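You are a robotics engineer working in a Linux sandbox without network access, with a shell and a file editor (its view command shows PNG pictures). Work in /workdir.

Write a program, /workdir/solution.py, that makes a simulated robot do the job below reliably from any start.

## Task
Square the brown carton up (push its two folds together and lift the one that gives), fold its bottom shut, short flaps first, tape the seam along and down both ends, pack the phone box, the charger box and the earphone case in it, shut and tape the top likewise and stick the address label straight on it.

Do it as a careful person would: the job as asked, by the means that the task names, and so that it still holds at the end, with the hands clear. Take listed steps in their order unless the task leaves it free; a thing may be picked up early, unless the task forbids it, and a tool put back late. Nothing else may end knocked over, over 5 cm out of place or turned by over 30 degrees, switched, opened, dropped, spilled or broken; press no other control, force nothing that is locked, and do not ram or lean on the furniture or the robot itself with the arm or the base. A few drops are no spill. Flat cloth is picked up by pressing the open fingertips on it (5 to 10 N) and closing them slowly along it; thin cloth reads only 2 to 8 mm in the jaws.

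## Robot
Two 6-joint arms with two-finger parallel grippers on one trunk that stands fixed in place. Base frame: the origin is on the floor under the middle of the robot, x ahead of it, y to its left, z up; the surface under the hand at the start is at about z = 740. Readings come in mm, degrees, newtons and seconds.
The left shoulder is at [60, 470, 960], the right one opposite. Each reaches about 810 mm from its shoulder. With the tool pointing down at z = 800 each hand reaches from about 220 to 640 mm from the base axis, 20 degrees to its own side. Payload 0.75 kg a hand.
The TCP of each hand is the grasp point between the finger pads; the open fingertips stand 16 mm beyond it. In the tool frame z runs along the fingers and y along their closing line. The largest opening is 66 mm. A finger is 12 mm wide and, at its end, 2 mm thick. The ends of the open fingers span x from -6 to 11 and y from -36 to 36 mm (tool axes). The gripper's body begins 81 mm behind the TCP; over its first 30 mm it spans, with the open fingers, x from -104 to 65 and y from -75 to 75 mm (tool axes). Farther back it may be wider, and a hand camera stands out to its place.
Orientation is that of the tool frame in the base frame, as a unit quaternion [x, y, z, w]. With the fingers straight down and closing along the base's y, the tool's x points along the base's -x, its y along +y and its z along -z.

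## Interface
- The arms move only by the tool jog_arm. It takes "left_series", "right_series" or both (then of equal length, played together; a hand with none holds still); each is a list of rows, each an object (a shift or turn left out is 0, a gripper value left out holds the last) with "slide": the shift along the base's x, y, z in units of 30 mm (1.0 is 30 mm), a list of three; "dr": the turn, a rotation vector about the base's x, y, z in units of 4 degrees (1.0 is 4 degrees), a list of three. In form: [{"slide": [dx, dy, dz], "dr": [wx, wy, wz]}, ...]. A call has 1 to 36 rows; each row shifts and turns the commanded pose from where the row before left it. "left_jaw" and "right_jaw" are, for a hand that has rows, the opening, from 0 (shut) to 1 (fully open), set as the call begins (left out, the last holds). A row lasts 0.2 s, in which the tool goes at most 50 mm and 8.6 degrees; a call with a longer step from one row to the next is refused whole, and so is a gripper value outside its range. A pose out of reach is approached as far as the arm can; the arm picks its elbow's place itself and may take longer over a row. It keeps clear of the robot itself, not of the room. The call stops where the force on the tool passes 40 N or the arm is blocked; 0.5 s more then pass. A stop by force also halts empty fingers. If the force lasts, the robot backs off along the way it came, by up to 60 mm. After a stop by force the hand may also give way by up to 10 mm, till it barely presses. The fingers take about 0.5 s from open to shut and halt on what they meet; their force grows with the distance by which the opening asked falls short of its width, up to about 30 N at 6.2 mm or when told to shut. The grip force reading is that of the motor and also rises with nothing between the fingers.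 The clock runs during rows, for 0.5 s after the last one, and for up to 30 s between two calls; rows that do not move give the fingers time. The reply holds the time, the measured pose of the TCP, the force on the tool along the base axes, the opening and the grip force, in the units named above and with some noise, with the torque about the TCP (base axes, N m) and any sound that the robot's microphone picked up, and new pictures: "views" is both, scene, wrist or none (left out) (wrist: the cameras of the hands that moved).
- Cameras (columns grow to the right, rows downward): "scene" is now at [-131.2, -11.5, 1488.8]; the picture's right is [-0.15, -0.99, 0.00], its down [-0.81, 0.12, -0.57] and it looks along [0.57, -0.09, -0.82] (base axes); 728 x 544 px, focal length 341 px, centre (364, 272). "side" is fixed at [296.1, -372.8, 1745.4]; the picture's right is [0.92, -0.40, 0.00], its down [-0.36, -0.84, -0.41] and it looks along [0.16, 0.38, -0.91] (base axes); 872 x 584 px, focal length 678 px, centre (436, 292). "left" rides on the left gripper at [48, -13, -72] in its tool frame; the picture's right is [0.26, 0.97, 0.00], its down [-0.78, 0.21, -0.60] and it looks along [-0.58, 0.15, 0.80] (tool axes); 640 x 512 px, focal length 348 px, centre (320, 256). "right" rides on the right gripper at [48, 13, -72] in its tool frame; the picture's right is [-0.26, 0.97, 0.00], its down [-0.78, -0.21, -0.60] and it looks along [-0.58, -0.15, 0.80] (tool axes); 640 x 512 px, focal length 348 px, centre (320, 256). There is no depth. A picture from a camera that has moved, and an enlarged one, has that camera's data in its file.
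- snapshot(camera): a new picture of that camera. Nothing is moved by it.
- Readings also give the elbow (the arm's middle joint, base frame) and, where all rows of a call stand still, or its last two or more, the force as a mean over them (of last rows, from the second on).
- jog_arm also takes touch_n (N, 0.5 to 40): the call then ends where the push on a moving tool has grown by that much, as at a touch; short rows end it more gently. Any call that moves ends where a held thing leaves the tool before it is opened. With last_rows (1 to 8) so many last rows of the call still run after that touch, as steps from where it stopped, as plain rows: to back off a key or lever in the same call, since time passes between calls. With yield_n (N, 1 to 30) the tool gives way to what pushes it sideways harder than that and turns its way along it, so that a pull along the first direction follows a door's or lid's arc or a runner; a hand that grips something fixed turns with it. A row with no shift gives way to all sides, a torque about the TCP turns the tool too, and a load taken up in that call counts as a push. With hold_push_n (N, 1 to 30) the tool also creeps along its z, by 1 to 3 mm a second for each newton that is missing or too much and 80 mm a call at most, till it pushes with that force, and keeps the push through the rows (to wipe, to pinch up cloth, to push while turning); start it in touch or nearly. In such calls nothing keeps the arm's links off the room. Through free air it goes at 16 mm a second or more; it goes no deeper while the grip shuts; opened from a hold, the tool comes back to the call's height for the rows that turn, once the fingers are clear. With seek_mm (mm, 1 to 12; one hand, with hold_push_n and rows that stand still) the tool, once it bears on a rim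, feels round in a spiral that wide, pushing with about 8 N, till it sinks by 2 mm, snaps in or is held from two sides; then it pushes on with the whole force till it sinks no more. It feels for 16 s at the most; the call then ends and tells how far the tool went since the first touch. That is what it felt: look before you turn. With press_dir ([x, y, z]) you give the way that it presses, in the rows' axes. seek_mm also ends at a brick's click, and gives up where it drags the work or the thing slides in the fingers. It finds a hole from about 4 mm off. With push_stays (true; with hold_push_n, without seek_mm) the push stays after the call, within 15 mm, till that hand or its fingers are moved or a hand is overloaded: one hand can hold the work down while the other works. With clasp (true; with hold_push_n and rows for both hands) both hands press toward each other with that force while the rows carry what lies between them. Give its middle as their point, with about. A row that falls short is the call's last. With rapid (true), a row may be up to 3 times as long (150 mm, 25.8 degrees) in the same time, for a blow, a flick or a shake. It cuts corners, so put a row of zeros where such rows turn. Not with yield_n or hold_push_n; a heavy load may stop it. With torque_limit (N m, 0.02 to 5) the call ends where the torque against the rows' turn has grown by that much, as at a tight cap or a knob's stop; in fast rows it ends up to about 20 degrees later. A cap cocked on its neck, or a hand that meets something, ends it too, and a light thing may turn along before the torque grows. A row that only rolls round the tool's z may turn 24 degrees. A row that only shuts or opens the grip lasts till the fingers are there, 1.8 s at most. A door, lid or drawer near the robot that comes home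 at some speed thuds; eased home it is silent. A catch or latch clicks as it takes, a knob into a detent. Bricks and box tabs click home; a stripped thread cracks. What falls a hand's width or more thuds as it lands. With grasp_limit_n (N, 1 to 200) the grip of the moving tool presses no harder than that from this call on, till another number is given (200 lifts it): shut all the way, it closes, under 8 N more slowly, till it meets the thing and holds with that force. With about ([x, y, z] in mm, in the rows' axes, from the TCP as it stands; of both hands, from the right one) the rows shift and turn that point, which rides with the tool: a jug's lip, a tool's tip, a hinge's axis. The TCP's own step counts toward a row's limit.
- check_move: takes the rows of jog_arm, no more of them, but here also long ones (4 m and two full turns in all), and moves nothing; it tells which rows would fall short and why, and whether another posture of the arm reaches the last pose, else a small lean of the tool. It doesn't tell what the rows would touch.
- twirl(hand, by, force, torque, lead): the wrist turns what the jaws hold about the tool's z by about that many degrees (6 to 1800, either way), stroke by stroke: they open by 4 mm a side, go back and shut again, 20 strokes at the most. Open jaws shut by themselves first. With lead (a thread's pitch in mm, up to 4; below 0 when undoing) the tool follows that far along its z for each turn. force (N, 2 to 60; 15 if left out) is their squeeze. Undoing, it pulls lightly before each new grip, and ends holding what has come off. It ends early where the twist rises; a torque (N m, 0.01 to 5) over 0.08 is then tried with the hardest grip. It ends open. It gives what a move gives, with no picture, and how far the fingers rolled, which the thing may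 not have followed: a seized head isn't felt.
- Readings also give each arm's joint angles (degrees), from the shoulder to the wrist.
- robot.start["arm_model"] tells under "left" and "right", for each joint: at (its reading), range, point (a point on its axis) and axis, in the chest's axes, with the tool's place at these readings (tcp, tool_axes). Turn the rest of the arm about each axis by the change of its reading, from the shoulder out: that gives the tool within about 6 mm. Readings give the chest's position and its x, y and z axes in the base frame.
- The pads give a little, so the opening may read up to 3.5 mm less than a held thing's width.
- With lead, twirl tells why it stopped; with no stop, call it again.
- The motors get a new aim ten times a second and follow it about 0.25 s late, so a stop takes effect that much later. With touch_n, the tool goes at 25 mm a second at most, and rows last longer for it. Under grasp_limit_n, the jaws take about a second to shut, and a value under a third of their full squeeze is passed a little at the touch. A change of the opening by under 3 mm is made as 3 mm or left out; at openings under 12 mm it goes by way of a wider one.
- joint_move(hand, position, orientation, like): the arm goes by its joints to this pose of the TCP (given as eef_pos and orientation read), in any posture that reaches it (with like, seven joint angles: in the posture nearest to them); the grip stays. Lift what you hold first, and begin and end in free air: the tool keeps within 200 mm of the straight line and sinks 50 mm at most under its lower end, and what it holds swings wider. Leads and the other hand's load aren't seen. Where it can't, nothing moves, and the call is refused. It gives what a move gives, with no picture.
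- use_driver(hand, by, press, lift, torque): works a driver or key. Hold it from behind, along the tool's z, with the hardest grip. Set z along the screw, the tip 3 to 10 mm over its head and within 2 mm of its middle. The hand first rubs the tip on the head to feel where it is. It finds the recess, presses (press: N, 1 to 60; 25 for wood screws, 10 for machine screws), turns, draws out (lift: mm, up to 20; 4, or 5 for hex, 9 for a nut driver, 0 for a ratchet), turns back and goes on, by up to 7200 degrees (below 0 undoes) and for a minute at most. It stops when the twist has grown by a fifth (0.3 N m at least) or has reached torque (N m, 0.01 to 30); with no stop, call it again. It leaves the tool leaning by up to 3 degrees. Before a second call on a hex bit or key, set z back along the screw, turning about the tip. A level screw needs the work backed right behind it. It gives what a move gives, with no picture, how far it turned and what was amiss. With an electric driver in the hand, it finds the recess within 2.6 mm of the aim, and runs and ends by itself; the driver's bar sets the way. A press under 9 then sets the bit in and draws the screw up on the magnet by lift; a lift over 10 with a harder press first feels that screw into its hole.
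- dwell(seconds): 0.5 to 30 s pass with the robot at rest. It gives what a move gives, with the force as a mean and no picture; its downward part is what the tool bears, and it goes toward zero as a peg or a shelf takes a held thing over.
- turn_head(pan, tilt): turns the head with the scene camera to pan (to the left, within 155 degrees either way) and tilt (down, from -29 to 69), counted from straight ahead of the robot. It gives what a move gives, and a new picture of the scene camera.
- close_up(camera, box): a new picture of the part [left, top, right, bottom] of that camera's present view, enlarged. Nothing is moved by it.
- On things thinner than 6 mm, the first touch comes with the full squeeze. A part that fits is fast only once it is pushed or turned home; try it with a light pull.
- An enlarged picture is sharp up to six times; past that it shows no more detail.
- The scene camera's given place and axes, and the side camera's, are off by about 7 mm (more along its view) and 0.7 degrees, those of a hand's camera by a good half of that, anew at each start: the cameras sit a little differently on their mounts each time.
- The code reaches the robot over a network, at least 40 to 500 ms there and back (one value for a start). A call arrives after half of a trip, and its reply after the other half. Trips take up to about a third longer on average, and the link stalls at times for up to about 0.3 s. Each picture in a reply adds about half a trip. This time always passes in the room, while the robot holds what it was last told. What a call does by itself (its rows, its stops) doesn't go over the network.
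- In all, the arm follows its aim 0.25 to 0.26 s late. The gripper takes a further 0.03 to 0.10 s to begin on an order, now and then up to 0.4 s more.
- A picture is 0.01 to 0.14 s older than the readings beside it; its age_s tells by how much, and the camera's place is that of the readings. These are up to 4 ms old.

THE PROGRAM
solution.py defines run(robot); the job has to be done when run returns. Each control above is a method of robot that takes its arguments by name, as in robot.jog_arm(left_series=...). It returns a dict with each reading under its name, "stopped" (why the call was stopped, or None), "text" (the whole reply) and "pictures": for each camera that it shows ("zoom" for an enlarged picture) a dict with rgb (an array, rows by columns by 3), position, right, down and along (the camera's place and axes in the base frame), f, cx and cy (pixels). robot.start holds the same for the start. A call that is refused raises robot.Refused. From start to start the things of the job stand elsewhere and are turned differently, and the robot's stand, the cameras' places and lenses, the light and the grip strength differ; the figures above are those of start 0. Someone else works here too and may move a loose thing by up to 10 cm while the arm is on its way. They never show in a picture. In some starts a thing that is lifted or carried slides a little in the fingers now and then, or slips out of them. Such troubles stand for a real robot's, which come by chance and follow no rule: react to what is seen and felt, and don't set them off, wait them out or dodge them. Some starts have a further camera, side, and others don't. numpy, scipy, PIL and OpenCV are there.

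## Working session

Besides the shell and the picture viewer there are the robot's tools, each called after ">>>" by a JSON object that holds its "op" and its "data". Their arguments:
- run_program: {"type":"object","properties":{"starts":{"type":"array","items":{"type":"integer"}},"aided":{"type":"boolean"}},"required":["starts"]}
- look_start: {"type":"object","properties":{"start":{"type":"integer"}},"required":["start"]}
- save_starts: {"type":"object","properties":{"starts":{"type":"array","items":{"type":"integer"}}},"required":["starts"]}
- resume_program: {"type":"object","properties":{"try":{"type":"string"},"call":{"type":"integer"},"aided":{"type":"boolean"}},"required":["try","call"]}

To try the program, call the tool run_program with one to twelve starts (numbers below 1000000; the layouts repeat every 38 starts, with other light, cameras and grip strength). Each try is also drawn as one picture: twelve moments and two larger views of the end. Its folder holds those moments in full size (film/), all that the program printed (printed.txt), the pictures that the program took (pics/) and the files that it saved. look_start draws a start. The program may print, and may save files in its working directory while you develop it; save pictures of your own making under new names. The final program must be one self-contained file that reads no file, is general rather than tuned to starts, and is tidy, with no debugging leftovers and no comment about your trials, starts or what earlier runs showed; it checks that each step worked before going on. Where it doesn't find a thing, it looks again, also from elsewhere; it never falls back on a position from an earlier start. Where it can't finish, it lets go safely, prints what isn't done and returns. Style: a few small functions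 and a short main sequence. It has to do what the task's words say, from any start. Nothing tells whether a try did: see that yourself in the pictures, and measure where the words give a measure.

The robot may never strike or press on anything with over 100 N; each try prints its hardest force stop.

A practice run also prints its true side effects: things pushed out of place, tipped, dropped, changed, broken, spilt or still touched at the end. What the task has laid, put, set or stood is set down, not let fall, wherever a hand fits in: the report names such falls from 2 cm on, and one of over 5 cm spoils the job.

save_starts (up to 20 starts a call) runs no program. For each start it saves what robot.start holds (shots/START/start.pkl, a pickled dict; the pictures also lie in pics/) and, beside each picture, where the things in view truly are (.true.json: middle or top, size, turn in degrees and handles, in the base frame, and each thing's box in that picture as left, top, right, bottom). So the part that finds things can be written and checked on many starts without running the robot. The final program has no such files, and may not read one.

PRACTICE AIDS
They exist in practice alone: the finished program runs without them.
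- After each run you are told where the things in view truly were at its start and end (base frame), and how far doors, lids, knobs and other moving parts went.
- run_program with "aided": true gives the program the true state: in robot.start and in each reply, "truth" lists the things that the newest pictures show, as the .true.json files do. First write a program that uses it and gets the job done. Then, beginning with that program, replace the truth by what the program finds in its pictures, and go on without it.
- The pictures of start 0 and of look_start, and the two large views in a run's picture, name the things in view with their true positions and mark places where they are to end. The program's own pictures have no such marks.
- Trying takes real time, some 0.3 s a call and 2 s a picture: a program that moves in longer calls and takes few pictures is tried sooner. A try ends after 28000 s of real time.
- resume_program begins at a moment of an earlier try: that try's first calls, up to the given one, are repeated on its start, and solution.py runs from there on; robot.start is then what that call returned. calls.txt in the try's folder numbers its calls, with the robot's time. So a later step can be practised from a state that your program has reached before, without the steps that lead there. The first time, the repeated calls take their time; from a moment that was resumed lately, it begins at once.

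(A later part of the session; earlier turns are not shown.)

```bash
cd /workdir; cat src/scene.py; cat src/square.py; cat src/job.py
```

```text
# ---------------------------------------------------------------- where things are

# A standing carton: the middle of its upper rim, at the height of the long flaps' hinges, the way of its seam,
# how far it is off square, how far its upper flaps are folded in, from the side that the seam points to on, and whether tape holds them.
Box = namedtuple('Box', 'top along skew flaps taped', defaults=(0.0, UPRIGHT, False))
SURE = {'phone box': 0.33, 'charger box': 0.33, 'earphone case': 0.28, 'label': 0.33, 'tape gun': 0.3, 'held gun': 0.2, 'carton': 0.26}


class Scene:
    """Where the things of the job were last seen."""

    def __init__(self):
        self.edge = self.mat = self.carton = self.box = self.gun = self.label = None
        self.goods, self.packed = {}, set()

    @property
    def feeder(self):
        return [self.label, Thing(self.label.centre + 26 * self.label.along, self.label.along, (120, 122, 75))] if self.label else []

    def obstacles(self):
        gun = self.gun and Thing(at_height(self.gun.p + self.gun.R @ vec(-141, 51, 0), TABLE), self.gun.R[:, 0], (307, 125, 58))
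        return [thing for thing in (self.carton, gun, *self.feeder, *self.goods.values()) if thing]

    def note(self, name, values):
        centre, along = vec(*values[:2], TABLE), level(values[2])
        if name == 'tape gun':
            self.gun = Pose(centre + GUN_HEIGHT * Z - turn(Z, values[2]) @ GUN_HUB, turn(Z, values[2]))
        elif name == 'label':
            self.label = Thing(centre, along, SIZES[name])
        else:
            self.goods[name] = Thing(centre, along, SIZES[name])

    def note_box(self, box):
        rise, spread = FLAP * cos(min(map(abs, box.flaps))), -FLAP * sin(min(0, *box.flaps))
        self.box, self.carton = box, Thing(at_height(box.top, TABLE), box.along, (LONG + 8, SHORT + 8 + 2 * spread, box.top[2] - TABLE + rise + 2))


def make_sure(rig, name, point, radius, match_in):
    """Looks, if need be again and from elsewhere, till the views give a good match; gives its values."""
    for views in views_of(rig, point, radius):
        match = match_in(views)
        if match.score > SURE[name]:
            return match.values
    raise Trouble(f'the {name} is nowhere to be seen')


def find(rig, name, near=None):
    """Finds a good, the label or the tape gun: near a place, or wherever such a thing may lie."""
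    middle, reach, swing = {'label': ((610, 110), (170, 200), 50), 'tape gun': ((520, -500), (170, 170), 50)}.get(name, ((450, 10), (220, 290), 90))
    if near is not None:
        middle, reach = near[:2], (125, 125)
    rig.scene.note(name, make_sure(rig, name, vec(*middle, TABLE + 30), max(reach) + 110,
                                   lambda views: search(views, KINDS[name], vec(*middle, 0), reach, swing)))


def confirm(rig, arm, name, centre, along):
    """Looks from a hand at a thing that it is about to take; tells whether it is still there, and notes just where."""
    views = [look(rig, arm.camera)]
    match = locate(views, KINDS[name].model, [vec(*centre[:2], yaw_of(along))], (10, 10), 8, 4, 1)
    if match.score > 0.7 * SURE[name]:
        rig.scene.note(name, match.values)
    return match.score > 0.7 * SURE[name]


def find_flat(rig):
    x, y, yaw = make_sure(rig, 'carton', vec(430, -170, TABLE), 400,
                          lambda views: locate(views, LYING, [vec(420, -240, 90)], (190, 210), 110, 10, 5))
    rig.scene.carton = Thing(vec(x, y, TABLE) + level(yaw) * SHORT / 2, level(yaw), (LONG + SHORT, WALL + 2 * FLAP, 12))
    return rig.scene.carton


def find_tube(rig, flat):
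    """The lying carton after it was squeezed: the middle of its upper wall, the way to its left fold, and how far it is open."""
    def match_in(views):
        guesses = [vec(*(flat.centre + flat.along * SHORT * (0.5 - cos(opening)))[:2], yaw_of(flat.along), opening) for opening in (2, 30, 55, 88)]
        values = locate(views, LYING, guesses, (45, 70), 16, 8, 1, spread).values
        return refine(views, LYING, tune(views, LYING, values, 3, np.arange(2, 110, 3)), spread)

    spread = vec(10, 10, 5, 8)
    x, y, yaw, opening = make_sure(rig, 'carton', flat.centre + 60 * Z, 290, match_in)
    roof = vec(x, y, TABLE + SHORT * sin(opening) + 1.5 * CARD)
    rig.scene.carton = Thing(at_height(roof, TABLE), level(yaw), (LONG + 8, WALL + 2 * FLAP, roof[2] - TABLE + 3))
    return roof, level(yaw), opening


def match_box(views, box, reach, swing, skews=(0,)):
    """The best match of the standing carton, within reach and swing of where it is expected."""
    model, spread = BOTTOM_UP if box.top[2] > TABLE + WALL + FLAP / 2 else TOP_UP, vec(10, 10, 5, 5, 8, 8, 8, 8)
    guesses = [vec(*box.top[:2], yaw_of(box.along), box.skew + skew, *box.flaps) for skew in skews]
    values = locate(views, model, guesses, (reach, reach), swing, 7, 2, spread).values
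    long, short = np.arange(-42, 91, 4), np.arange(-10, 103, 4)
    for index, options in ((3, values[3] + steps(9, 3)), (5, long), (7, long), (4, short), (6, short)):
        if not box.taped and (index % 2 or min(values[5::2]) < 70):
            values = tune(views, model, values, index, options)
    return refine(views, model, values, spread)


def find_box(rig, box, reach=28, swing=12):
    """Finds the standing carton, which is expected as given."""
    def match_in(views):
        match = match_box(views, box, reach, swing)
        return match if match.score > 0.31 else max(match, match_box(views, box, 120, 35, (-7, 0, 7)), key=lambda match: match.score)

    x, y, yaw, skew, *flaps = make_sure(rig, 'carton', box.top - 20 * Z, 190 + reach, match_in)
    rig.scene.note_box(Box(vec(x, y, box.top[2]), level(yaw), skew, tuple(flaps), box.taped))
    return rig.scene.box


def survey(rig):
    rig.retire()
    rig.scene.edge, rig.scene.mat = bare_wood(look(rig, rig.head))
    for name in KINDS:
        find(rig, name)
    find_flat(rig)
# ---------------------------------------------------------------- squaring up

SEAM = level(137)                                                  # how the seam runs while the carton is worked on


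def work_spot(scene):
    """Where the carton stands, within reach of both hands, while its bottom is shut."""
    return vec(max(372, scene.edge + 68), -106, TABLE)


def packing_spot(scene):
    x = work_spot(scene)[0]
    return vec(x, -SHOULDER[1] - math.sqrt(638 ** 2 - (x - SHOULDER[0]) ** 2), TABLE)


def flat_goal(scene):
    """Where the flat carton is squared up: on the table, and with room for a hand between it and the tape gun."""
    return vec(max(375, scene.edge + 70), max(-190, (scene.gun.p + scene.gun.R @ GUN_HANDLE)[1] + 340), TABLE)


def ramp(x, *points):
    """Piecewise linear in x, through points given as x, y, x, y, ..."""
    return float(np.interp(x, points[::2], points[1::2]))


def in_step(moments):
    """A list of {arm: pose} as {arm: list of poses}."""
    return {arm: [moment[arm] for moment in moments] for arm in moments[0]}


def drag_paths(arm, stops):
    """The paths of a hand's fingertips on those points of the flat carton that it reaches at all stops."""
    paths = []
    for length, width in product(np.linspace(-160, 160, 9), np.linspace(-100, 100, 5)):
        points = [centre + along * length + cross(along, Z) * width + 12 * Z for centre, along in stops]
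        home = arm.homeward(points[0])
        options = ([Pose(p, leaning(home, lean, x=home)) for p in points] for lean in (12, 25, 34, 41, 47))
        paths += islice((path for path in options if all(pose.p[0] > 290 and arm.reaches(pose) for pose in path)), 1)
    return paths


def plan_drag(rig, flat, goal):
    """Paths for both hands that take the flat carton as far toward its goal as they can; else one for the right hand."""
    def merit(paths):
        points = np.array([[pose.p for pose in path] for path in paths])
        apart = points[0] - points[-1]
        return min(norm(apart[0]), 300) - norm(points[:, 0].mean(0) - flat.centre) - 1000 * (apart[:, 1].min() < 170)

    swing = wrap(90 - yaw_of(flat.along))
    for arms, part in product((rig.arms, [rig.right]), (1, 0.7, 0.5, 0.3)):
        stops = [(flat.centre + (goal - flat.centre) * s, turn(Z, swing * s) @ flat.along) for s in np.linspace(0, part, 6)]
        best = max(product(*(drag_paths(arm, stops) for arm in arms)), key=merit, default=None)
        if best and (len(arms) == 1 or merit(best) > 0):
            return dict(zip(arms, best))
    raise Trouble('the flat carton is out of reach')


def drag_flat(rig, paths):
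    """Slides the flat carton along under the fingertips."""
    rig.swing({arm: arm.raised(path[0], 100) for arm, path in paths.items()}, jaws={arm: 0 for arm in paths})
    rig.reach({arm: shifted(path[0], 12 * Z) for arm, path in paths.items()})
    rig.move({arm: shifted(path[0], ZERO, -4 * Z) for arm, path in paths.items()}, speed=8)
    rig.move({arm: [shifted(b, ZERO, 1.6 * (b.p - a.p) / max(norm(b.p - a.p), 4) - 4 * Z) for a, b in zip(path, path[1:])]
              for arm, path in paths.items()}, speed=12)
    rig.move({arm: [path[-1], arm.raised(path[-1], 100)] for arm, path in paths.items()})


def at_folds(rig, corner, along, angle=0.0, tilt=0.0, force=0.0, out=0.0, up=0.0):
    """Both hands at the folds of the tube that is open by angle and stands on its lower corner, tilted."""
    left = corner + LONG * (along * cos(tilt) + Z * sin(tilt))
    right = corner + SHORT * (Z * sin(angle - tilt) - along * cos(angle - tilt))
    push = force * unit(left - right)
    lean_left, lean_right = ramp(left[2] - TABLE, 5, 29, 45, 48), ramp(angle, 7, 28, 40, 40)
    return {rig.left: Pose(left + along * out + Z * up, leaning(along, lean_left, x=cross(Z, along)), -push * min(1, tilt / 4)),
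            rig.right: Pose(right - along * (out + 5) + Z * (up + 3), leaning(-along, lean_right, x=-along), push)}


def squeeze_open(rig, centre, along, hover=0.5):
    """Pushes the folds together, lifting the right one, until the tube is bent well past square."""
    left, right = rig.arms
    corner = centre - along * (LONG - SHORT) / 2
    rig.swing(at_folds(rig, corner, along, out=13, up=90), jaws={left: 0, right: 30})
    rig.reach(at_folds(rig, corner, along, out=13, up=40))
    rig.move(at_folds(rig, corner, along, out=13, up=9), speed=15)
    rig.feel({left: -Z, right: -Z})
    start = Pose(right.pose.p + hover * Z, right.target.R)
    rig.move({right: [start, shifted(start, along * ((left.pose.p - start.p) @ along - LONG - SHORT + 8))]}, speed=6)
    rig.move({right: Pose(right.pose.p, start.R, 10 * along)}, speed=4)
    errors = {arm: arm.pose.p - pose.p for arm, pose in at_folds(rig, corner, along).items()}
    closed = norm(left.pose.p - right.pose.p)

    def hands(*state, **offsets):
        return {arm: shifted(pose, errors[arm], pose.force) for arm, pose in at_folds(rig, corner, along, *state, **offsets).items()}

    for angle, force in ((3, 13), (7, 14), (7, 26), (15, 15)):
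        rig.move({right: hands(angle, 0, force)[right]}, speed=5)
    rig.move(in_step([hands(a, ramp(a, 15, 0, 125, 35), ramp(a, 30, 11, 60, 5)) for a in (22, 30, 50, 70, 90, 110, 128)]), speed=8)
    rig.wait(60)
    rig.move(in_step([hands(120, 22, 2), hands(108, 11), hands(92, 4), hands(85, 2, out=5)]), speed=8)
    rig.move(hands(90, out=40, up=40), speed=12)
    rig.move({arm: shifted(arm.target, vec(0, 50 * arm.side, 150)) for arm in rig.arms})


def stand_on_top_flaps(rig, roof, along, spot):
    """Takes the lying tube, whose upper wall has its middle at roof, by its upper bottom flap and stands it bottom up."""
    hand, away = rig.right, cross(along, Z)
    pinch = roof - away * (WALL / 2 + FLAP - 34)
    height = WALL + 2 * FLAP - 34

    def pitched(degrees):
        return frame(away * cos(degrees) - Z * sin(degrees), x=-along)

    R = pitched(28)
    before = Pose(pinch - 75 * R[:, 2], R)
    rig.swing({hand: shifted(before, 60 * Z)}, jaws={hand: 66})
    rig.reach({hand: before})
    rig.move({hand: Pose(pinch - 8 * Z, R)}, speed=15)
    rig.move({hand: Pose(pinch + 8 * Z, R)}, jaws={hand: 0}, speed=4, rest=2)
    hanging = vec(392, -110, TABLE + height + 30)
    rig.move({hand: [Pose(pinch + (hanging - pinch) * s + Z * 50 * sin(180 * s), pitched(28 + 62 * s))
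                     for s in np.linspace(0.1, 1, 10)]}, speed=15)
    start, swing = hanging - away * SHORT / 2, wrap(yaw_of(-SEAM) - yaw_of(along))
    path = [Pose(start + (at_height(spot, start[2]) - start) * s + turn(Z, swing * s) @ away * (SHORT + CARD) / 2,
                 turn(Z, swing * s) @ pitched(90)) for s in np.linspace(0.1, 1, 10)]
    rig.reach({hand: path})
    rig.move({hand: shifted(path[-1], -32 * Z, -Z)}, speed=6)
    rig.grip(hand, 40)
    rig.move({hand: shifted(path[-1], 60 * Z)}, speed=15)
    return Box(at_height(spot, TABLE + FLAP + WALL), SEAM, -6)


def line_flat_up(rig):
    """Brings the flat carton to where it is squared up."""
    goal = flat_goal(rig.scene)
    for _ in range(7):
        flat = rig.scene.carton
        if norm(flat.centre - goal) < 14 and abs(wrap(yaw_of(flat.along) - 90)) < 5:
            return
        drag_flat(rig, plan_drag(rig, flat, goal))
        find_flat(rig)
    raise Trouble('the flat carton does not slide')


def square_up(rig):
    for _ in range(4):
        for _ in range(2):
            clear_the_way(rig)
            line_flat_up(rig)
        flat = rig.scene.carton
        squeeze_open(rig, flat.centre, flat.along)
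        roof, along, opening = find_tube(rig, flat)
        if opening > 75:
            break
        find_flat(rig)
    else:
        raise Trouble('the carton does not open')
    box = stand_on_top_flaps(rig, roof, along, work_spot(rig.scene))
    rig.scene.note_box(box)
    find_box(rig, box, 60, 25)
# ---------------------------------------------------------------- the job

def let_go(rig):
    """Sets down what the hands still hold, and draws them back from what they touch."""
    for arm in rig.arms:
        with suppress(Trouble):
            if arm.load and arm.width > 12:
                rig.feel({arm: -Z}, most=arm.pose.p[2] - TABLE)
        arm.release()
        with suppress(Trouble):
            rig.move({arm: arm.pose}, jaws={arm: max(30, arm.width + 12)}, rest=3, grasp_limit_n=200)
            if arm.pose.p[2] < TABLE + 260:
                rig.move({arm: arm.raised(shifted(arm.pose, -45 * arm.pose.R[:, 2]), 40)}, speed=15)
    with suppress(Trouble):
        rig.retire()


def find_carton(rig):
    if rig.scene.box:
        find_box(rig, rig.scene.box)
    elif rig.scene.carton:
        find_flat(rig)


def attempt(rig, step):
    """Tells whether a step worked; after trouble it is taken up again from what is then seen."""
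    for retry in range(3):
        try:
            if retry:
                find_carton(rig)
            step(rig)
            return True
        except Trouble as trouble:
            print(f'Trouble: {trouble}'); dev_trouble(rig,trouble)
            let_go(rig)
    return False


STEPS = {
    'calibrate the arms': calibrate,
    'find the things': survey,
    'square the carton up': square_up,
    'shut and tape its bottom': lambda rig: seal(rig, fold_bottom),
    'turn it over': turn_over,
    'spread its top flaps': spread_long_flaps,
    'pack the goods': pack,
    'shut and tape its top': lambda rig: seal(rig, fold_top),
    'stick the label on': stick_label,
}


def run(robot):
    rig = Rig(robot)
    for done, step in enumerate(STEPS.values()):
        if not attempt(rig, step):
            print('Not done: ' + ', '.join(list(STEPS)[done:]))
            return
    print('The carton is packed, taped and labelled.')
```

```bash
cd /workdir; cat src/goods.py; cat src/flip.py; cat src/label.py
```

```text
# ---------------------------------------------------------------- goods

FLOOR, OVER_FLAPS, GOOD_WEIGHT = TABLE + 7, TABLE + 220, 1.0
# Where each good goes in the carton: how far along the seam, how far beyond it, and at what height it comes to rest.
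STOWAGE = {'phone box': (-26, 34, FLOOR), 'charger box': (-18, -37, FLOOR), 'earphone case': (-5, 30, FLOOR + 34)}
# A hand with its fingers either side of a good, tipped by lean toward the good's length and by slant about it.
Grip = namedtuple('Grip', 'arm good lean slant', defaults=(0,))


def gap(thing, others):
    """The least room on the table between a thing, which may be at many places, and others."""
    rooms = []
    for other in others:
        axes = np.array([way for along in (thing.along, other.along) for way in (along, cross(Z, along))])
        extents = np.abs(axes @ axes.T) @ vec(*thing.size[:2], *other.size[:2]) / 2
        rooms.append((np.abs((thing.centre - other.centre) @ axes.T) - extents).max(-1))
    return np.min(rooms, axis=0)


def aspects(good):
    """A good as it lies for a hand that comes from either end, or from either side if the jaws span its length."""
    length, width, height = good.size
    turned = Thing(good.centre, cross(Z, good.along), (width, length, height))
    return [aspect._replace(along=aspect.along * way) for aspect in [good, turned][:1 + (length < 60)] for way in (1, -1)]


def pose_for(grip):
    good, lean = grip.good, grip.lean
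    height = max(6 + lean / 8 + abs(grip.slant) / 2, good.size[2] - 18)
    return Pose(at_height(good.centre, TABLE + height), turn(good.along, grip.slant) @ leaning(good.along, lean, x=good.along))


def usable(grip, others):
    low = pose_for(grip)
    poses, opening = (low, shifted(low, 50 * Z)), min(66, grip.good.size[1] + 16)
    return all(map(grip.arm.reaches, poses)) and all(grip.arm.clearance(pose, others, opening) > 3 for pose in poses)


def grips_on(rig, good, others, leans=(20, 28, 10, 38, 45), slants=(0, 10, -10, 16, -16)):
    """The ways to grip a good where it lies, the handiest first."""
    options = (Grip(arm, aspect, lean, slant) for slant in slants if good.size[1] < 55 or not slant
               for lean in leans for aspect in aspects(good) for arm in rig.arms if aspect.along @ arm.homeward(good.centre) > -0.4)
    return (grip for grip in options if usable(grip, others))


def as_seen(grip, good):
    """The same grip on a good that lies a little otherwise."""
    return grip._replace(good=max(aspects(good), key=lambda aspect: aspect.along @ grip.good.along))


def take(rig, name, grip):
    """Picks a good up and gives the grip it is held with; None, with the good found anew, if it was not where it had been."""
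    arm, width = grip.arm, grip.good.size[1]
    rig.retire(rig.arms[arm is rig.left])
    rig.swing({arm: arm.raised(shifted(pose_for(grip), 45 * grip.good.along), 100)}, jaws={arm: width + 18})
    for height in (50, 25):
        if not confirm(rig, arm, name, *rig.scene.goods[name][:2]):
            break
        grip = as_seen(grip, rig.scene.goods[name])
        rig.reach({arm: shifted(pose_for(grip), height * Z)}, speed=15)
    else:
        pose = pose_for(grip)
        rig.move({arm: shifted(pose, 7 * Z)}, speed=6)
        if arm.lag()[2] > -7:
            rig.move({arm: pose}, speed=6)
            rig.grip(arm, 0, grasp_limit_n=18)
            if abs(arm.width + 1.5 - width) < 6:
                del rig.scene.goods[name]
                arm.hold(arm.pose, GOOD_WEIGHT, [(pose.R.T @ grip.good.along * way * grip.good.size[0] / 3, 25) for way in (-1, 1)])
                rig.move({arm: shifted(pose, 50 * Z)}, speed=15)
                return grip
            rig.grip(arm, 66, grasp_limit_n=200)
    rig.move({arm: arm.raised(arm.target, 70)})
    find(rig, name, grip.good.centre)
    return None


def put_down(rig, name, grip):
    arm, pose = grip.arm, pose_for(grip)
    rig.move({arm: arm.raised(arm.target, 50)})
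    rig.swing({arm: arm.raised(pose, 100)})
    rig.reach({arm: shifted(pose, 25 * Z)})
    rig.move({arm: shifted(pose, -2 * Z)}, speed=8)
    arm.release()
    rig.grip(arm, grip.good.size[1] + 14, grasp_limit_n=200)
    rig.move({arm: [shifted(pose, 50 * Z), arm.raised(pose, 120)]})
    find(rig, name, grip.good.centre)


def stow(rig, grip, box, name):
    """Lowers the held good into the carton, with the hand slanted so that it fits between the flaps."""
    arm, source, width = grip.arm, pose_for(grip), grip.good.size[1]
    t, (along, aside, floor) = box.along, STOWAGE[name]

    def pose(part, height):
        slant = -0.43 * aside * part
        p = at_height(box.top, height + source.p[2] - TABLE + width / 2 * abs(sin(slant)))
        return Pose(p + t * ramp(part, 0.3, -15, 1, along) + cross(t, Z) * aside * part, turn(t, slant) @ leaning(t, 28, x=t))

    inside = [pose(0.3, box.top[2] + 20), pose(0.5, box.top[2] - 16), pose(1, max(floor + 10, FLOOR + 46)), pose(1, floor - 2)]
    above = arm.raised(inside[0], OVER_FLAPS - inside[0].p[2])
    rig.move({arm: arm.raised(source, OVER_FLAPS - source.p[2])})
    rig.swing({arm: above})
    rig.reach({arm: inside[0]}, speed=15); psee(rig,'0',name,box,arm)
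    rig.move({arm: inside[1:]}, speed=8); psee(rig,'in',name,box,arm)
    arm.release()
    rig.scene.packed.add(name)
    rig.grip(arm, width + 8, grasp_limit_n=200)
    rig.move({arm: inside[-2::-1] + [above]}, speed=12); psee(rig,'out',name,box,arm)


def with_spread_flaps(centre, along):
    return Thing(at_height(centre, TABLE), along, (LONG + 10, SHORT + 80, WALL + FLAP + 4))


def zones_in_use(scene):
    """Where the carton and the hands will be before the goods are packed."""
    flat, goal = scene.carton, flat_goal(scene)
    sweep = [Thing(flat.centre + (goal - flat.centre) * s, turn(Z, wrap(90 - yaw_of(flat.along)) * s) @ flat.along, flat.size)
             for s in np.linspace(0.2, 1, 5)]
    return sweep + [Thing(goal, Y, (400, 260)), Thing(goal + 215 * Y, Y, (90, 50)), Thing(work_spot(scene) + 15 * SEAM, SEAM, (290, 190))]


class Clearing:
    """Plans how to shift the goods out of the carton's way, to places from which they can be packed."""

    def __init__(self, rig, scene):
        self.rig, self.scene = rig, scene
        self.in_use, self.box = zones_in_use(scene), with_spread_flaps(packing_spot(scene), SEAM)
        self.spots = np.array([(x, y, TABLE) for x in scene.edge + np.arange(30, 350, 10) for y in np.arange(-400, scene.mat, 10)
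                               if norm((x, -abs(y)) - SHOULDER[:2]) < 610])
        self.bounds = [Thing(vec(scene.edge - 500, 0, TABLE), X, (1000, 4000)), Thing(vec(0, scene.mat + 520, TABLE), X, (4000, 1000))]

    def packable(self, name, goods, leans=(28, 20, 38)):
        later = [goods[other] for other in list(STOWAGE)[list(STOWAGE).index(name) + 1:]]
        return any(grips_on(self.rig, goods[name], later + self.scene.feeder + [self.box], leans, (0,)))

    def untidiness(self, goods):
        return sum(2 if gap(good, self.in_use) < -2 else not self.packable(name, goods) for name, good in goods.items())

    def shifts(self, name, goods):
        """Grips to take a good with and to put it down with: at the nearest free place, the foremost and the hindmost."""
        good, others = goods[name], [goods[other] for other in goods if other != name] + self.scene.feeder
        sources = list(islice(grips_on(self.rig, good, others + [self.scene.carton]), 8))
        places = []
        for along in (good.along, X, Y, level(45), level(135)):
            anywhere = Thing(self.spots, along, good.size)
            free = (gap(anywhere, self.in_use + self.bounds + [self.scene.carton]) > 7) & (gap(anywhere, others) > 15)
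            places += [Thing(spot, along, good.size) for spot in self.spots[free]]
        for order in (lambda p: norm(p - good.centre), lambda p: p[0] - p[1] / 4, lambda p: -p[0] - p[1]):
            options = ((source, Grip(source.arm, aspect, source.lean), place)
                       for place in sorted(places if sources else [], key=lambda place: order(place.centre))
                       if self.packable(name, {**goods, name: place}, (28, 20))
                       for source in sources for aspect in aspects(place) if aspect.size == source.good.size)
            yield from islice((option for option in options if usable(option[1], others + [self.scene.carton])), 1)

    def plan(self):
        """The fewest shifts, as (name, grip to take, grip to put down), that leave the goods as tidy as can be."""
        trials = [([], self.scene.goods)]
        best, least = [], math.inf
        for moves, goods in trials:
            untidiness = self.untidiness(goods)
            if untidiness < least:
                best, least = moves, untidiness
            if not least:
                break
            for name in [name for name in goods if all(name != move[0] for move in moves)]:
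                trials += [(moves + [(name, source, goal)], {**goods, name: place}) for source, goal, place in self.shifts(name, goods)]
        return best


def fetch(rig, name, grip, deliver):
    """Takes a good and delivers it, or else sets it down where it was; tells whether it was there to be taken."""
    grip = take(rig, name, grip)
    if grip:
        try:
            deliver(grip)
        except Trouble:
            if grip.arm.load and grip.arm.width > 20:
                rig.move({grip.arm: grip.arm.raised(grip.arm.target, 80)})
                put_down(rig, name, grip)
            raise
    return bool(grip)


def clear_the_way(rig):
    for _ in range(8):
        moves = Clearing(rig, rig.scene).plan()
        if not moves:
            break
        name, source, goal = moves[0]
        fetch(rig, name, source, lambda grip: put_down(rig, name, goal))


def pack(rig):
    scene = rig.scene
    for name in STOWAGE:
        for _ in range(4):
            if name in scene.packed:
                break
            find(rig, name, scene.goods[name].centre if name in scene.goods else None)
            others = [good for other, good in scene.goods.items() if other != name] + scene.feeder + [scene.carton]
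            grip = next(grips_on(rig, scene.goods[name], others, (28, 20, 38)), None)
            if not grip:
                raise Trouble(f'the {name} is out of reach')
            if fetch(rig, name, grip, lambda grip: stow(rig, grip, scene.box, name)):
                find_box(rig, scene.box)
        if name not in scene.packed:
            raise Trouble(f'the {name} cannot be picked up')
# ---------------------------------------------------------------- turning over

FORK = 44.0     # the opening with which a hand takes an upright edge of the carton


def turn_over(rig):
    """Takes the carton by two opposite upright edges, rolls it over their diagonal and sets it down again."""
    box = rig.scene.box
    far = cross(box.along, Z)
    corner, bisector = box.along * (LONG / 2 + CARD) + far * (SHORT / 2 + CARD), unit(box.along + far)
    start, high, end = box.top[2] - 58, TABLE + 225, TABLE + 60

    def hands(height, part, force=0.0, out=0.0):
        R, pitch = turn(corner, -180 * part), ramp(part, 0, 28, 1, -35)
        return {arm: Pose(at_height(box.top, height) + R @ (corner - bisector * (FORK / 2 - out)) * arm.side,
                          R @ frame(-unit(corner) * arm.side * cos(pitch) - Z * sin(pitch), x=Z), -R @ unit(corner) * arm.side * force)
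                for arm in rig.arms}

    rig.swing(hands(start + 40, 0, out=60), jaws={arm: FORK for arm in rig.arms})
    rig.reach(hands(start, 0, out=15)); rig.show('near')
    rig.move(in_step([hands(start, 0), hands(start, 0, 7)]), speed=6, rest=2); fsee(rig,'clasp')
    rig.move(in_step([hands(high, part, 7) for part in np.linspace(0, 1, 13)] + [hands(end + 20, 1, 7)]), speed=12); fsee(rig,'low')
    rig.move(hands(end - 4, 1, 7), speed=6); fsee(rig,'down')
    rig.move(in_step([hands(end, 1), hands(end + 5, 1, out=45), hands(end + 120, 1, out=70)]), speed=12); fsee(rig,'free')
    box = Box(at_height(box.top, TABLE + CARD / 2 + WALL), turn(corner, 180) @ box.along)
    rig.scene.note_box(box)
    find_box(rig, box, 40, 16)
# ---------------------------------------------------------------- label

PINCHED = SIZES['label'][0] / 2 - 14        # how far from its middle the fingertips take the label
# The left hand on the label's free end: which way up it is, how far it is swung round in the label's plane, and its slope.
Pinch = namedtuple('Pinch', 'roll swing slope')


def on_label(pinch, point, along, slope):
    """The fingertips at a point of the label, whose end they hold bent up by slope."""
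    across = cross(Z, along)
    return Pose(point, turn(across, slope) @ turn(Z, pinch.swing) @ frame(along, x=across * pinch.roll))


def peeling(pinch, label):
    """The left hand's poses before the label's free end, round it, and having drawn the label off."""
    at = on_label(pinch, label.centre + Z * label.size[2] - label.along * PINCHED, label.along, pinch.slope)
    return shifted(at, -26 * label.along), at, shifted(at, -30 * label.along + 40 * Z), shifted(at, -35 * label.along + 120 * Z)


def label_place(box):
    return box.top + Z * CARD / 2 + cross(Z, box.along) * 28


def laying(pinch, box, height=0.0, back=0.0):
    slope = math.degrees(math.asin(min(0.7, 0.42 / cos(pinch.swing))))
    return on_label(pinch, label_place(box) + box.along * (PINCHED + back) + Z * height, -box.along, slope)


def choose_pinch(rig):
    """The flattest way to take the label that keeps the hand off the carton and serves to lay it, too."""
    hand, scene = rig.left, rig.scene
    options = map(Pinch._make, product((1, -1), range(-60, 31, 10), range(20, 61, 5)))
    for pinch in sorted(options, key=lambda pinch: pinch.slope + 0.4 * abs(pinch.swing)):
        poses = peeling(pinch, scene.label)
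        if (all(map(hand.reaches, (*poses, laying(pinch, scene.box), laying(pinch, scene.box, 100, 60))))
                and min(hand.clearance(pose, [scene.carton], 36) for pose in poses) > 12):
            return pinch
    raise Trouble('the label is out of reach')


def take_label(rig):
    hand = rig.left
    for _ in range(4):
        label, pinch = rig.scene.label, choose_pinch(rig); 'DRY' in globals() or print(pinch)
        rig.swing({hand: hand.raised(peeling(pinch, label)[0], 80)}, jaws={hand: 50})
        if confirm(rig, hand, 'label', label.centre, label.along):
            before, at, *off = peeling(pinch, rig.scene.label)
            rig.reach({hand: before}, jaws={hand: 36})
            rig.reach({hand: at}, speed=10); lsee(rig,'at')
            rig.grip(hand, 0)
            rig.move({hand: off[0]}, speed=6); lsee(rig,'pull')
            rig.move({hand: off[1]}, speed=10); lsee(rig,'off')
            return pinch
        find(rig, 'label', label.centre)
    raise Trouble('the label cannot be picked up')


def dab(rig, box, places):
    """Presses the label on with the right hand's fingertips, at these places along it."""
    def pose(along, height=0.0, force=0.0):
        return Pose(label_place(box) + box.along * along + Z * (height + 2), leaning(-box.along, 25, x=-box.along), -force * Z)

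    for along in places:
        if norm(rig.right.target.p - pose(along).p) > 60:
            rig.swing({rig.right: pose(along, 60)}, jaws={rig.right: 36})
        rig.reach({rig.right: pose(along, 12)}, speed=15)
        rig.move({rig.right: [pose(along, 0, 2), pose(along, 0, 7), pose(along, 0, 7), pose(along), pose(along, 12)]}, speed=8)


def lay_label(rig, pinch):
    """Lets the label's hanging end down on the carton, and presses it on from there."""
    left, box = rig.left, rig.scene.box
    rig.swing({left: laying(pinch, box, 110)})
    rig.reach({left: laying(pinch, box, 75)}); lsee(rig,'over')
    rig.move({left: [laying(pinch, box, *stop) for stop in ((50, 10), (30, 4), (10, 1))]}, speed=8); lsee(rig,'10')
    dab(rig, box, (-49, -35, -21, -7)); lsee(rig,'dabbed')
    rig.move({left: laying(pinch, box, 16, 1)}, jaws={left: 14}, rest=3)
    rig.move({left: laying(pinch, box, 18, 45)}, speed=6); lsee(rig,'out')
    rig.move({left: laying(pinch, box, 100, 60)})
    dab(rig, box, (7, 21, 35, 49)); lsee(rig,'done')


def label_on(rig, box):
    """Looks whether the label lies straight on the carton."""
    def model(values, eye):
        return block(vec(*values[:2], box.top[2] + CARD / 2), (*SIZES['label'][:2], 0), turn(Z, values[2]), 5)

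    guess = vec(*label_place(box)[:2], yaw_of(box.along))
    values = make_sure(rig, 'label', box.top, 160, lambda views: locate(views, model, [guess], (30, 30), 25, 4)); pr('label',values-guess)
    return abs(wrap(values[2] - guess[2])) < 6


def stick_label(rig):
    find(rig, 'label', rig.scene.label.centre)
    lay_label(rig, take_label(rig))
    if not label_on(rig, find_box(rig, rig.scene.box)):
        raise Trouble('the label is not straight')
```

```bash
cd /workdir; cat src/flaps.py
```

```text
# ---------------------------------------------------------------- flaps

SPREAD = -30    # how the long flaps stand while the carton is packed


def hinge_of(box, side):
    """The middle of the hinge of the flap on one side (degrees from the seam), and the way that its wall faces."""
    square, skewed = turn(Z, side) @ box.along, turn(Z, side + box.skew) @ box.along
    if side % 180:
        return box.top + skewed * (SHORT + CARD) / 2, square
    return box.top + square * (LONG + CARD) / 2 - 4 * Z, skewed


def with_flaps(box, angle, *sides):
    return box._replace(flaps=tuple(angle if 90 * i in sides else flap for i, flap in enumerate(box.flaps)))


def moved_to(box, spot, part=1.0):
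    """The carton this part of the way to a spot, and to having its seam run as it should."""
    return box._replace(top=box.top + at_height(spot - box.top, 0) * part,
                        along=turn(Z, wrap(yaw_of(SEAM) - yaw_of(box.along)) * part) @ box.along)


def pinching(box, side, angle, radius, shift, R):
    """A hand round a flap that is folded in by angle; it is shifted along the hinge, and lies as R at the upright flap."""
    hinge, outward = hinge_of(box, side)
    tilt = turn(cross(outward, Z), angle)
    return Pose(hinge + shift + tilt @ Z * radius, tilt @ R)


def on_flap(box, side, angle, radius, R, gap=0.0, moment=0.0):
    """Fingertips on the outside of a flap that is folded in by angle, bearing on it with this moment."""
    hinge, outward = hinge_of(box, side)
    normal = Z * sin(angle) + outward * cos(angle)
    clear = CARD / 2 + 6 * abs(R[:, 0] @ normal) + gap
    return Pose(hinge + (Z * cos(angle) - outward * sin(angle)) * radius + normal * clear, R, -normal * moment / radius)


def flap_grip(rig, box, side, angle, radius=44):
    """A hand round the flap on one side, as {arm: pose}."""
    arm, way, shift, lean = (rig.left, 0, 72, 38) if side % 180 else (rig.right, 90 + box.skew, -33, 25)
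    toward = turn(Z, way) @ box.along
    return {arm: pinching(box, side, angle, radius, toward * shift, leaning(toward, lean, x=toward))}


def bend_flap(rig, box, goal, side, bend):
    """Pinches a flap, draws the carton to its goal, bends the flap in and lets it spring back.

    A fresh crease is so stiff that a push would only skew or shift the carton.
    """
    start = box.flaps[side // 90]
    (arm, above), = flap_grip(rig, box, side, start, 115).items()
    rig.swing({arm: above}, jaws={arm: 60})
    rig.reach(flap_grip(rig, box, side, start), speed=15)
    rig.grip(arm, 0)
    rig.move(in_step([flap_grip(rig, goal, side, angle) for angle in np.linspace(start, bend, 5)]), speed=12, rest=3); flaps(rig,'bent',arm.width)
    rig.move(flap_grip(rig, goal, side, bend / 2), speed=15)
    rig.grip(arm, 30)
    rig.move(in_step([flap_grip(rig, goal, side, bend / 2, 100), flap_grip(rig, goal, side, 15, 125)]))


def break_creases(rig, spot, *sides):
    """Bends these flaps in till they stay a little that way, and brings the carton to its spot."""
    for side in sides:
        for _ in range(3):
            box, bend = rig.scene.box, 50 if side % 180 else 58
            if box.flaps[side // 90] > 13:
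                break
            bend_flap(rig, box, moved_to(box, spot), side, bend)
            find_box(rig, with_flaps(moved_to(box, spot), bend / 2, side))
        else:
            raise Trouble('a flap does not bend')


def on_short_flap(box, arm, angle, radius, twist=0.0, **bearing):
    R = leaning(box.along * arm.side, ramp(angle, 60, 19 + 5 * arm.side, 135, 14, 160, 4), x=turn(Z, twist) @ box.along)
    return on_flap(box._replace(skew=0), 90 - 90 * arm.side, angle, radius, R, **bearing)


def push_short_flaps(rig, box, depths):
    """Folds both short flaps in at once with open fingers, then creases them to these angles, so that they stay down."""
    def hands(angle, radius, **bearing):
        return {arm: on_short_flap(box, arm, min(angle, depth), radius, **bearing) for arm, depth in zip(rig.arms, depths)}

    def creasing(angle, **bearing):
        return hands(angle, 32, twist=-28, **bearing)       # twisted, the hands fit between the long flaps

    rig.swing({arm: arm.raised(pose, 45) for arm, pose in hands(0, 55, gap=15).items()}, jaws={rig.left: 66, rig.right: 66})
    rig.reach(hands(0, 55, gap=15))
    rig.move(in_step([hands(angle, 55, moment=3.2 * (angle - 15)) for angle in (15, 40, 65, 90)]), speed=12, rest=2); flaps(rig,'level')
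    rig.move(in_step([hands(65, 55), hands(40, 55, gap=6)]), speed=15)
    rig.reach(creasing(40, gap=6), jaws={rig.left: 0, rig.right: 0}, rest=2)
    rig.move(in_step([creasing(angle, moment=min(3.2 * (angle - 40), 200)) for angle in (65, 90, 115, 135, max(depths))]), speed=12); flaps(rig,'deep')
    rig.wait(25)
    rig.move(in_step([creasing(135), creasing(110), creasing(70), creasing(45, gap=30)]), speed=15)


def fold_short_flaps(rig, spot, rests):
    """A crease springs back to six tenths of its deepest bend; the short flaps must rest low, or the long ones jam on them."""
    def lacking():
        return np.subtract(rests, rig.scene.box.flaps[::2])

    depths = np.divide(rests, 0.6) + 8
    for _ in range(4):
        if lacking().max() < 0:
            break
        break_creases(rig, spot, 0, 180)
        push_short_flaps(rig, rig.scene.box, depths)
        find_box(rig, with_flaps(rig.scene.box._replace(skew=0), 92, 0, 180))
        depths = depths + np.clip(lacking() / 0.6 + 4, -10, 10)
    if lacking().max() > 4:
        raise Trouble('the short flaps do not stay down')


def on_long_flap(box, arm, angle, gap=0.0, moment=0.0):
    """Shut fingers on the long flap of this hand."""
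    toward = unit(cross(box.along, Z) + box.along) * arm.side
    radius = ramp(angle, 30, 52, 54, 63, 70, 63, 90, 54)
    return on_flap(box, 180 + 90 * arm.side, angle, radius, leaning(toward, 55, x=toward), gap, moment)


def push_long_flaps(rig, *arms):
    """Folds in the long flaps of these hands against the spring of their creases, and leaves the hands pressing on them."""
    box = rig.scene.box
    rests = {arm: box.flaps[2 + arm.side] for arm in arms}

    def hands(angle, gap=0.0):
        return {arm: on_long_flap(box, arm, angle, gap, np.clip(10 * (angle - rest), 0, 320)) for arm, rest in rests.items()}

    start = min(rests.values())
    rig.swing(hands(start - 25, 35), jaws={arm: 0 for arm in arms})
    rig.reach(hands(start - 15, 10)); flaps(rig,'before')
    for angles in np.array_split(np.arange(90, start, -12)[::-1], 3): rig.move(in_step([hands(angle) for angle in angles]), speed=12); flaps(rig,angles[-1])
    rig.wait(10)


def across_seam(box):
    """The left hand's open fingers on both long flaps."""
    return Pose(box.top + box.along * 58 + 6 * Z, leaning(box.along, 45, x=box.along))


def press_on(rig, pose, opening):
    """Takes the left hand off where it is, and holds the flaps down with it at this pose."""
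    left = rig.left
    rig.move({left: [shifted(left.target, ZERO), shifted(left.target, 30 * Z)]}, speed=15)
    rig.swing({left: shifted(pose, 75 * Z)}, jaws={left: opening})
    rig.reach({left: shifted(pose, 60 * Z)})
    rig.move({left: [shifted(pose, ZERO, -4 * Z), shifted(pose, ZERO, -14 * Z)]}, speed=10)


def hold_shut(rig):
    """Lets the left hand take both long flaps over, which frees the right one."""
    (left, right), box = rig.arms, find_box(rig, rig.scene.box._replace(flaps=SHUT))
    rig.move({left: [on_long_flap(box, left, angle, gap) for angle, gap in ((70, 0), (50, 5), (55, 25))]}, speed=15)
    press_on(rig, across_seam(box), 66); flaps(rig,'across')
    rig.move({right: [on_long_flap(box, right, 90), on_long_flap(box, right, 70, 70)]})
    if min(find_box(rig, box._replace(flaps=SHUT)).flaps[1::2]) < 76:
        raise Trouble('the long flaps do not shut')


def fold_bottom(rig):
    spot = work_spot(rig.scene)
    fold_short_flaps(rig, spot, (91, 91))
    break_creases(rig, spot, 270, 90)
    push_long_flaps(rig, *rig.arms)


def fold_top(rig):
    """The long flaps go in one by one: the goods leave the right short flap too high for them unless it is held down."""
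    left, right = rig.arms

    def holding(angle, **bearing):
        return {right: on_short_flap(rig.scene.box._replace(top=rig.scene.box.top + cross(Z, SEAM) * 30), right, angle, 45, **bearing)}

    fold_short_flaps(rig, work_spot(rig.scene), (91, 73))
    rig.swing(holding(70, gap=60))
    rig.reach(holding(70, gap=15))
    rig.move(holding(97, moment=40), speed=10); flaps(rig,'held')
    break_creases(rig, rig.scene.box.top, 270)
    push_long_flaps(rig, left)
    rig.move({left: left.target._replace(force=-11 * Z)})
    rig.move(holding(70, gap=90))
    find_box(rig, with_flaps(rig.scene.box, 90, 270))
    push_long_flaps(rig, right)


def spread_long_flaps(rig):
    """Draws the open carton to where it is packed and bends both long flaps out, to make room for a hand."""
    def pose(arm, where, angle=0, radius=44):
        toward = where.along * arm.side
        return pinching(where, 180 + 90 * arm.side, angle, radius, toward * 25, leaning(toward, 25, x=where.along))

    box, spot = rig.scene.box, packing_spot(rig.scene)
    goal = moved_to(box, spot)
    for arm, where in ((rig.right, box), (rig.left, goal)):
        rig.swing({arm: pose(arm, where, 0, 115)}, jaws={arm: 60})
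        rig.reach({arm: pose(arm, where)}, speed=15)
        rig.grip(arm, 0)
        rig.reach({arm: [pose(arm, moved_to(where, spot, part)) for part in np.linspace(0.1, 1, 10)]}, speed=12); flaps(rig,'drawn')
    rig.move({arm: [pose(arm, goal, angle) for angle in np.linspace(-10, -62, 5)] for arm in rig.arms}, speed=12, rest=10); flaps(rig,'bent')
    rig.move({arm: pose(arm, goal, SPREAD) for arm in rig.arms}, speed=15)
    rig.move({arm: arm.target for arm in rig.arms}, jaws={arm: 30 for arm in rig.arms}, rest=3)
    rig.move({arm: [pose(arm, goal, SPREAD, 100), pose(arm, goal, -15, 135)] for arm in rig.arms})
    if max(find_box(rig, with_flaps(goal, SPREAD, 90, 270)).flaps[1::2]) > -15:
        raise Trouble('the long flaps do not stay spread')
```

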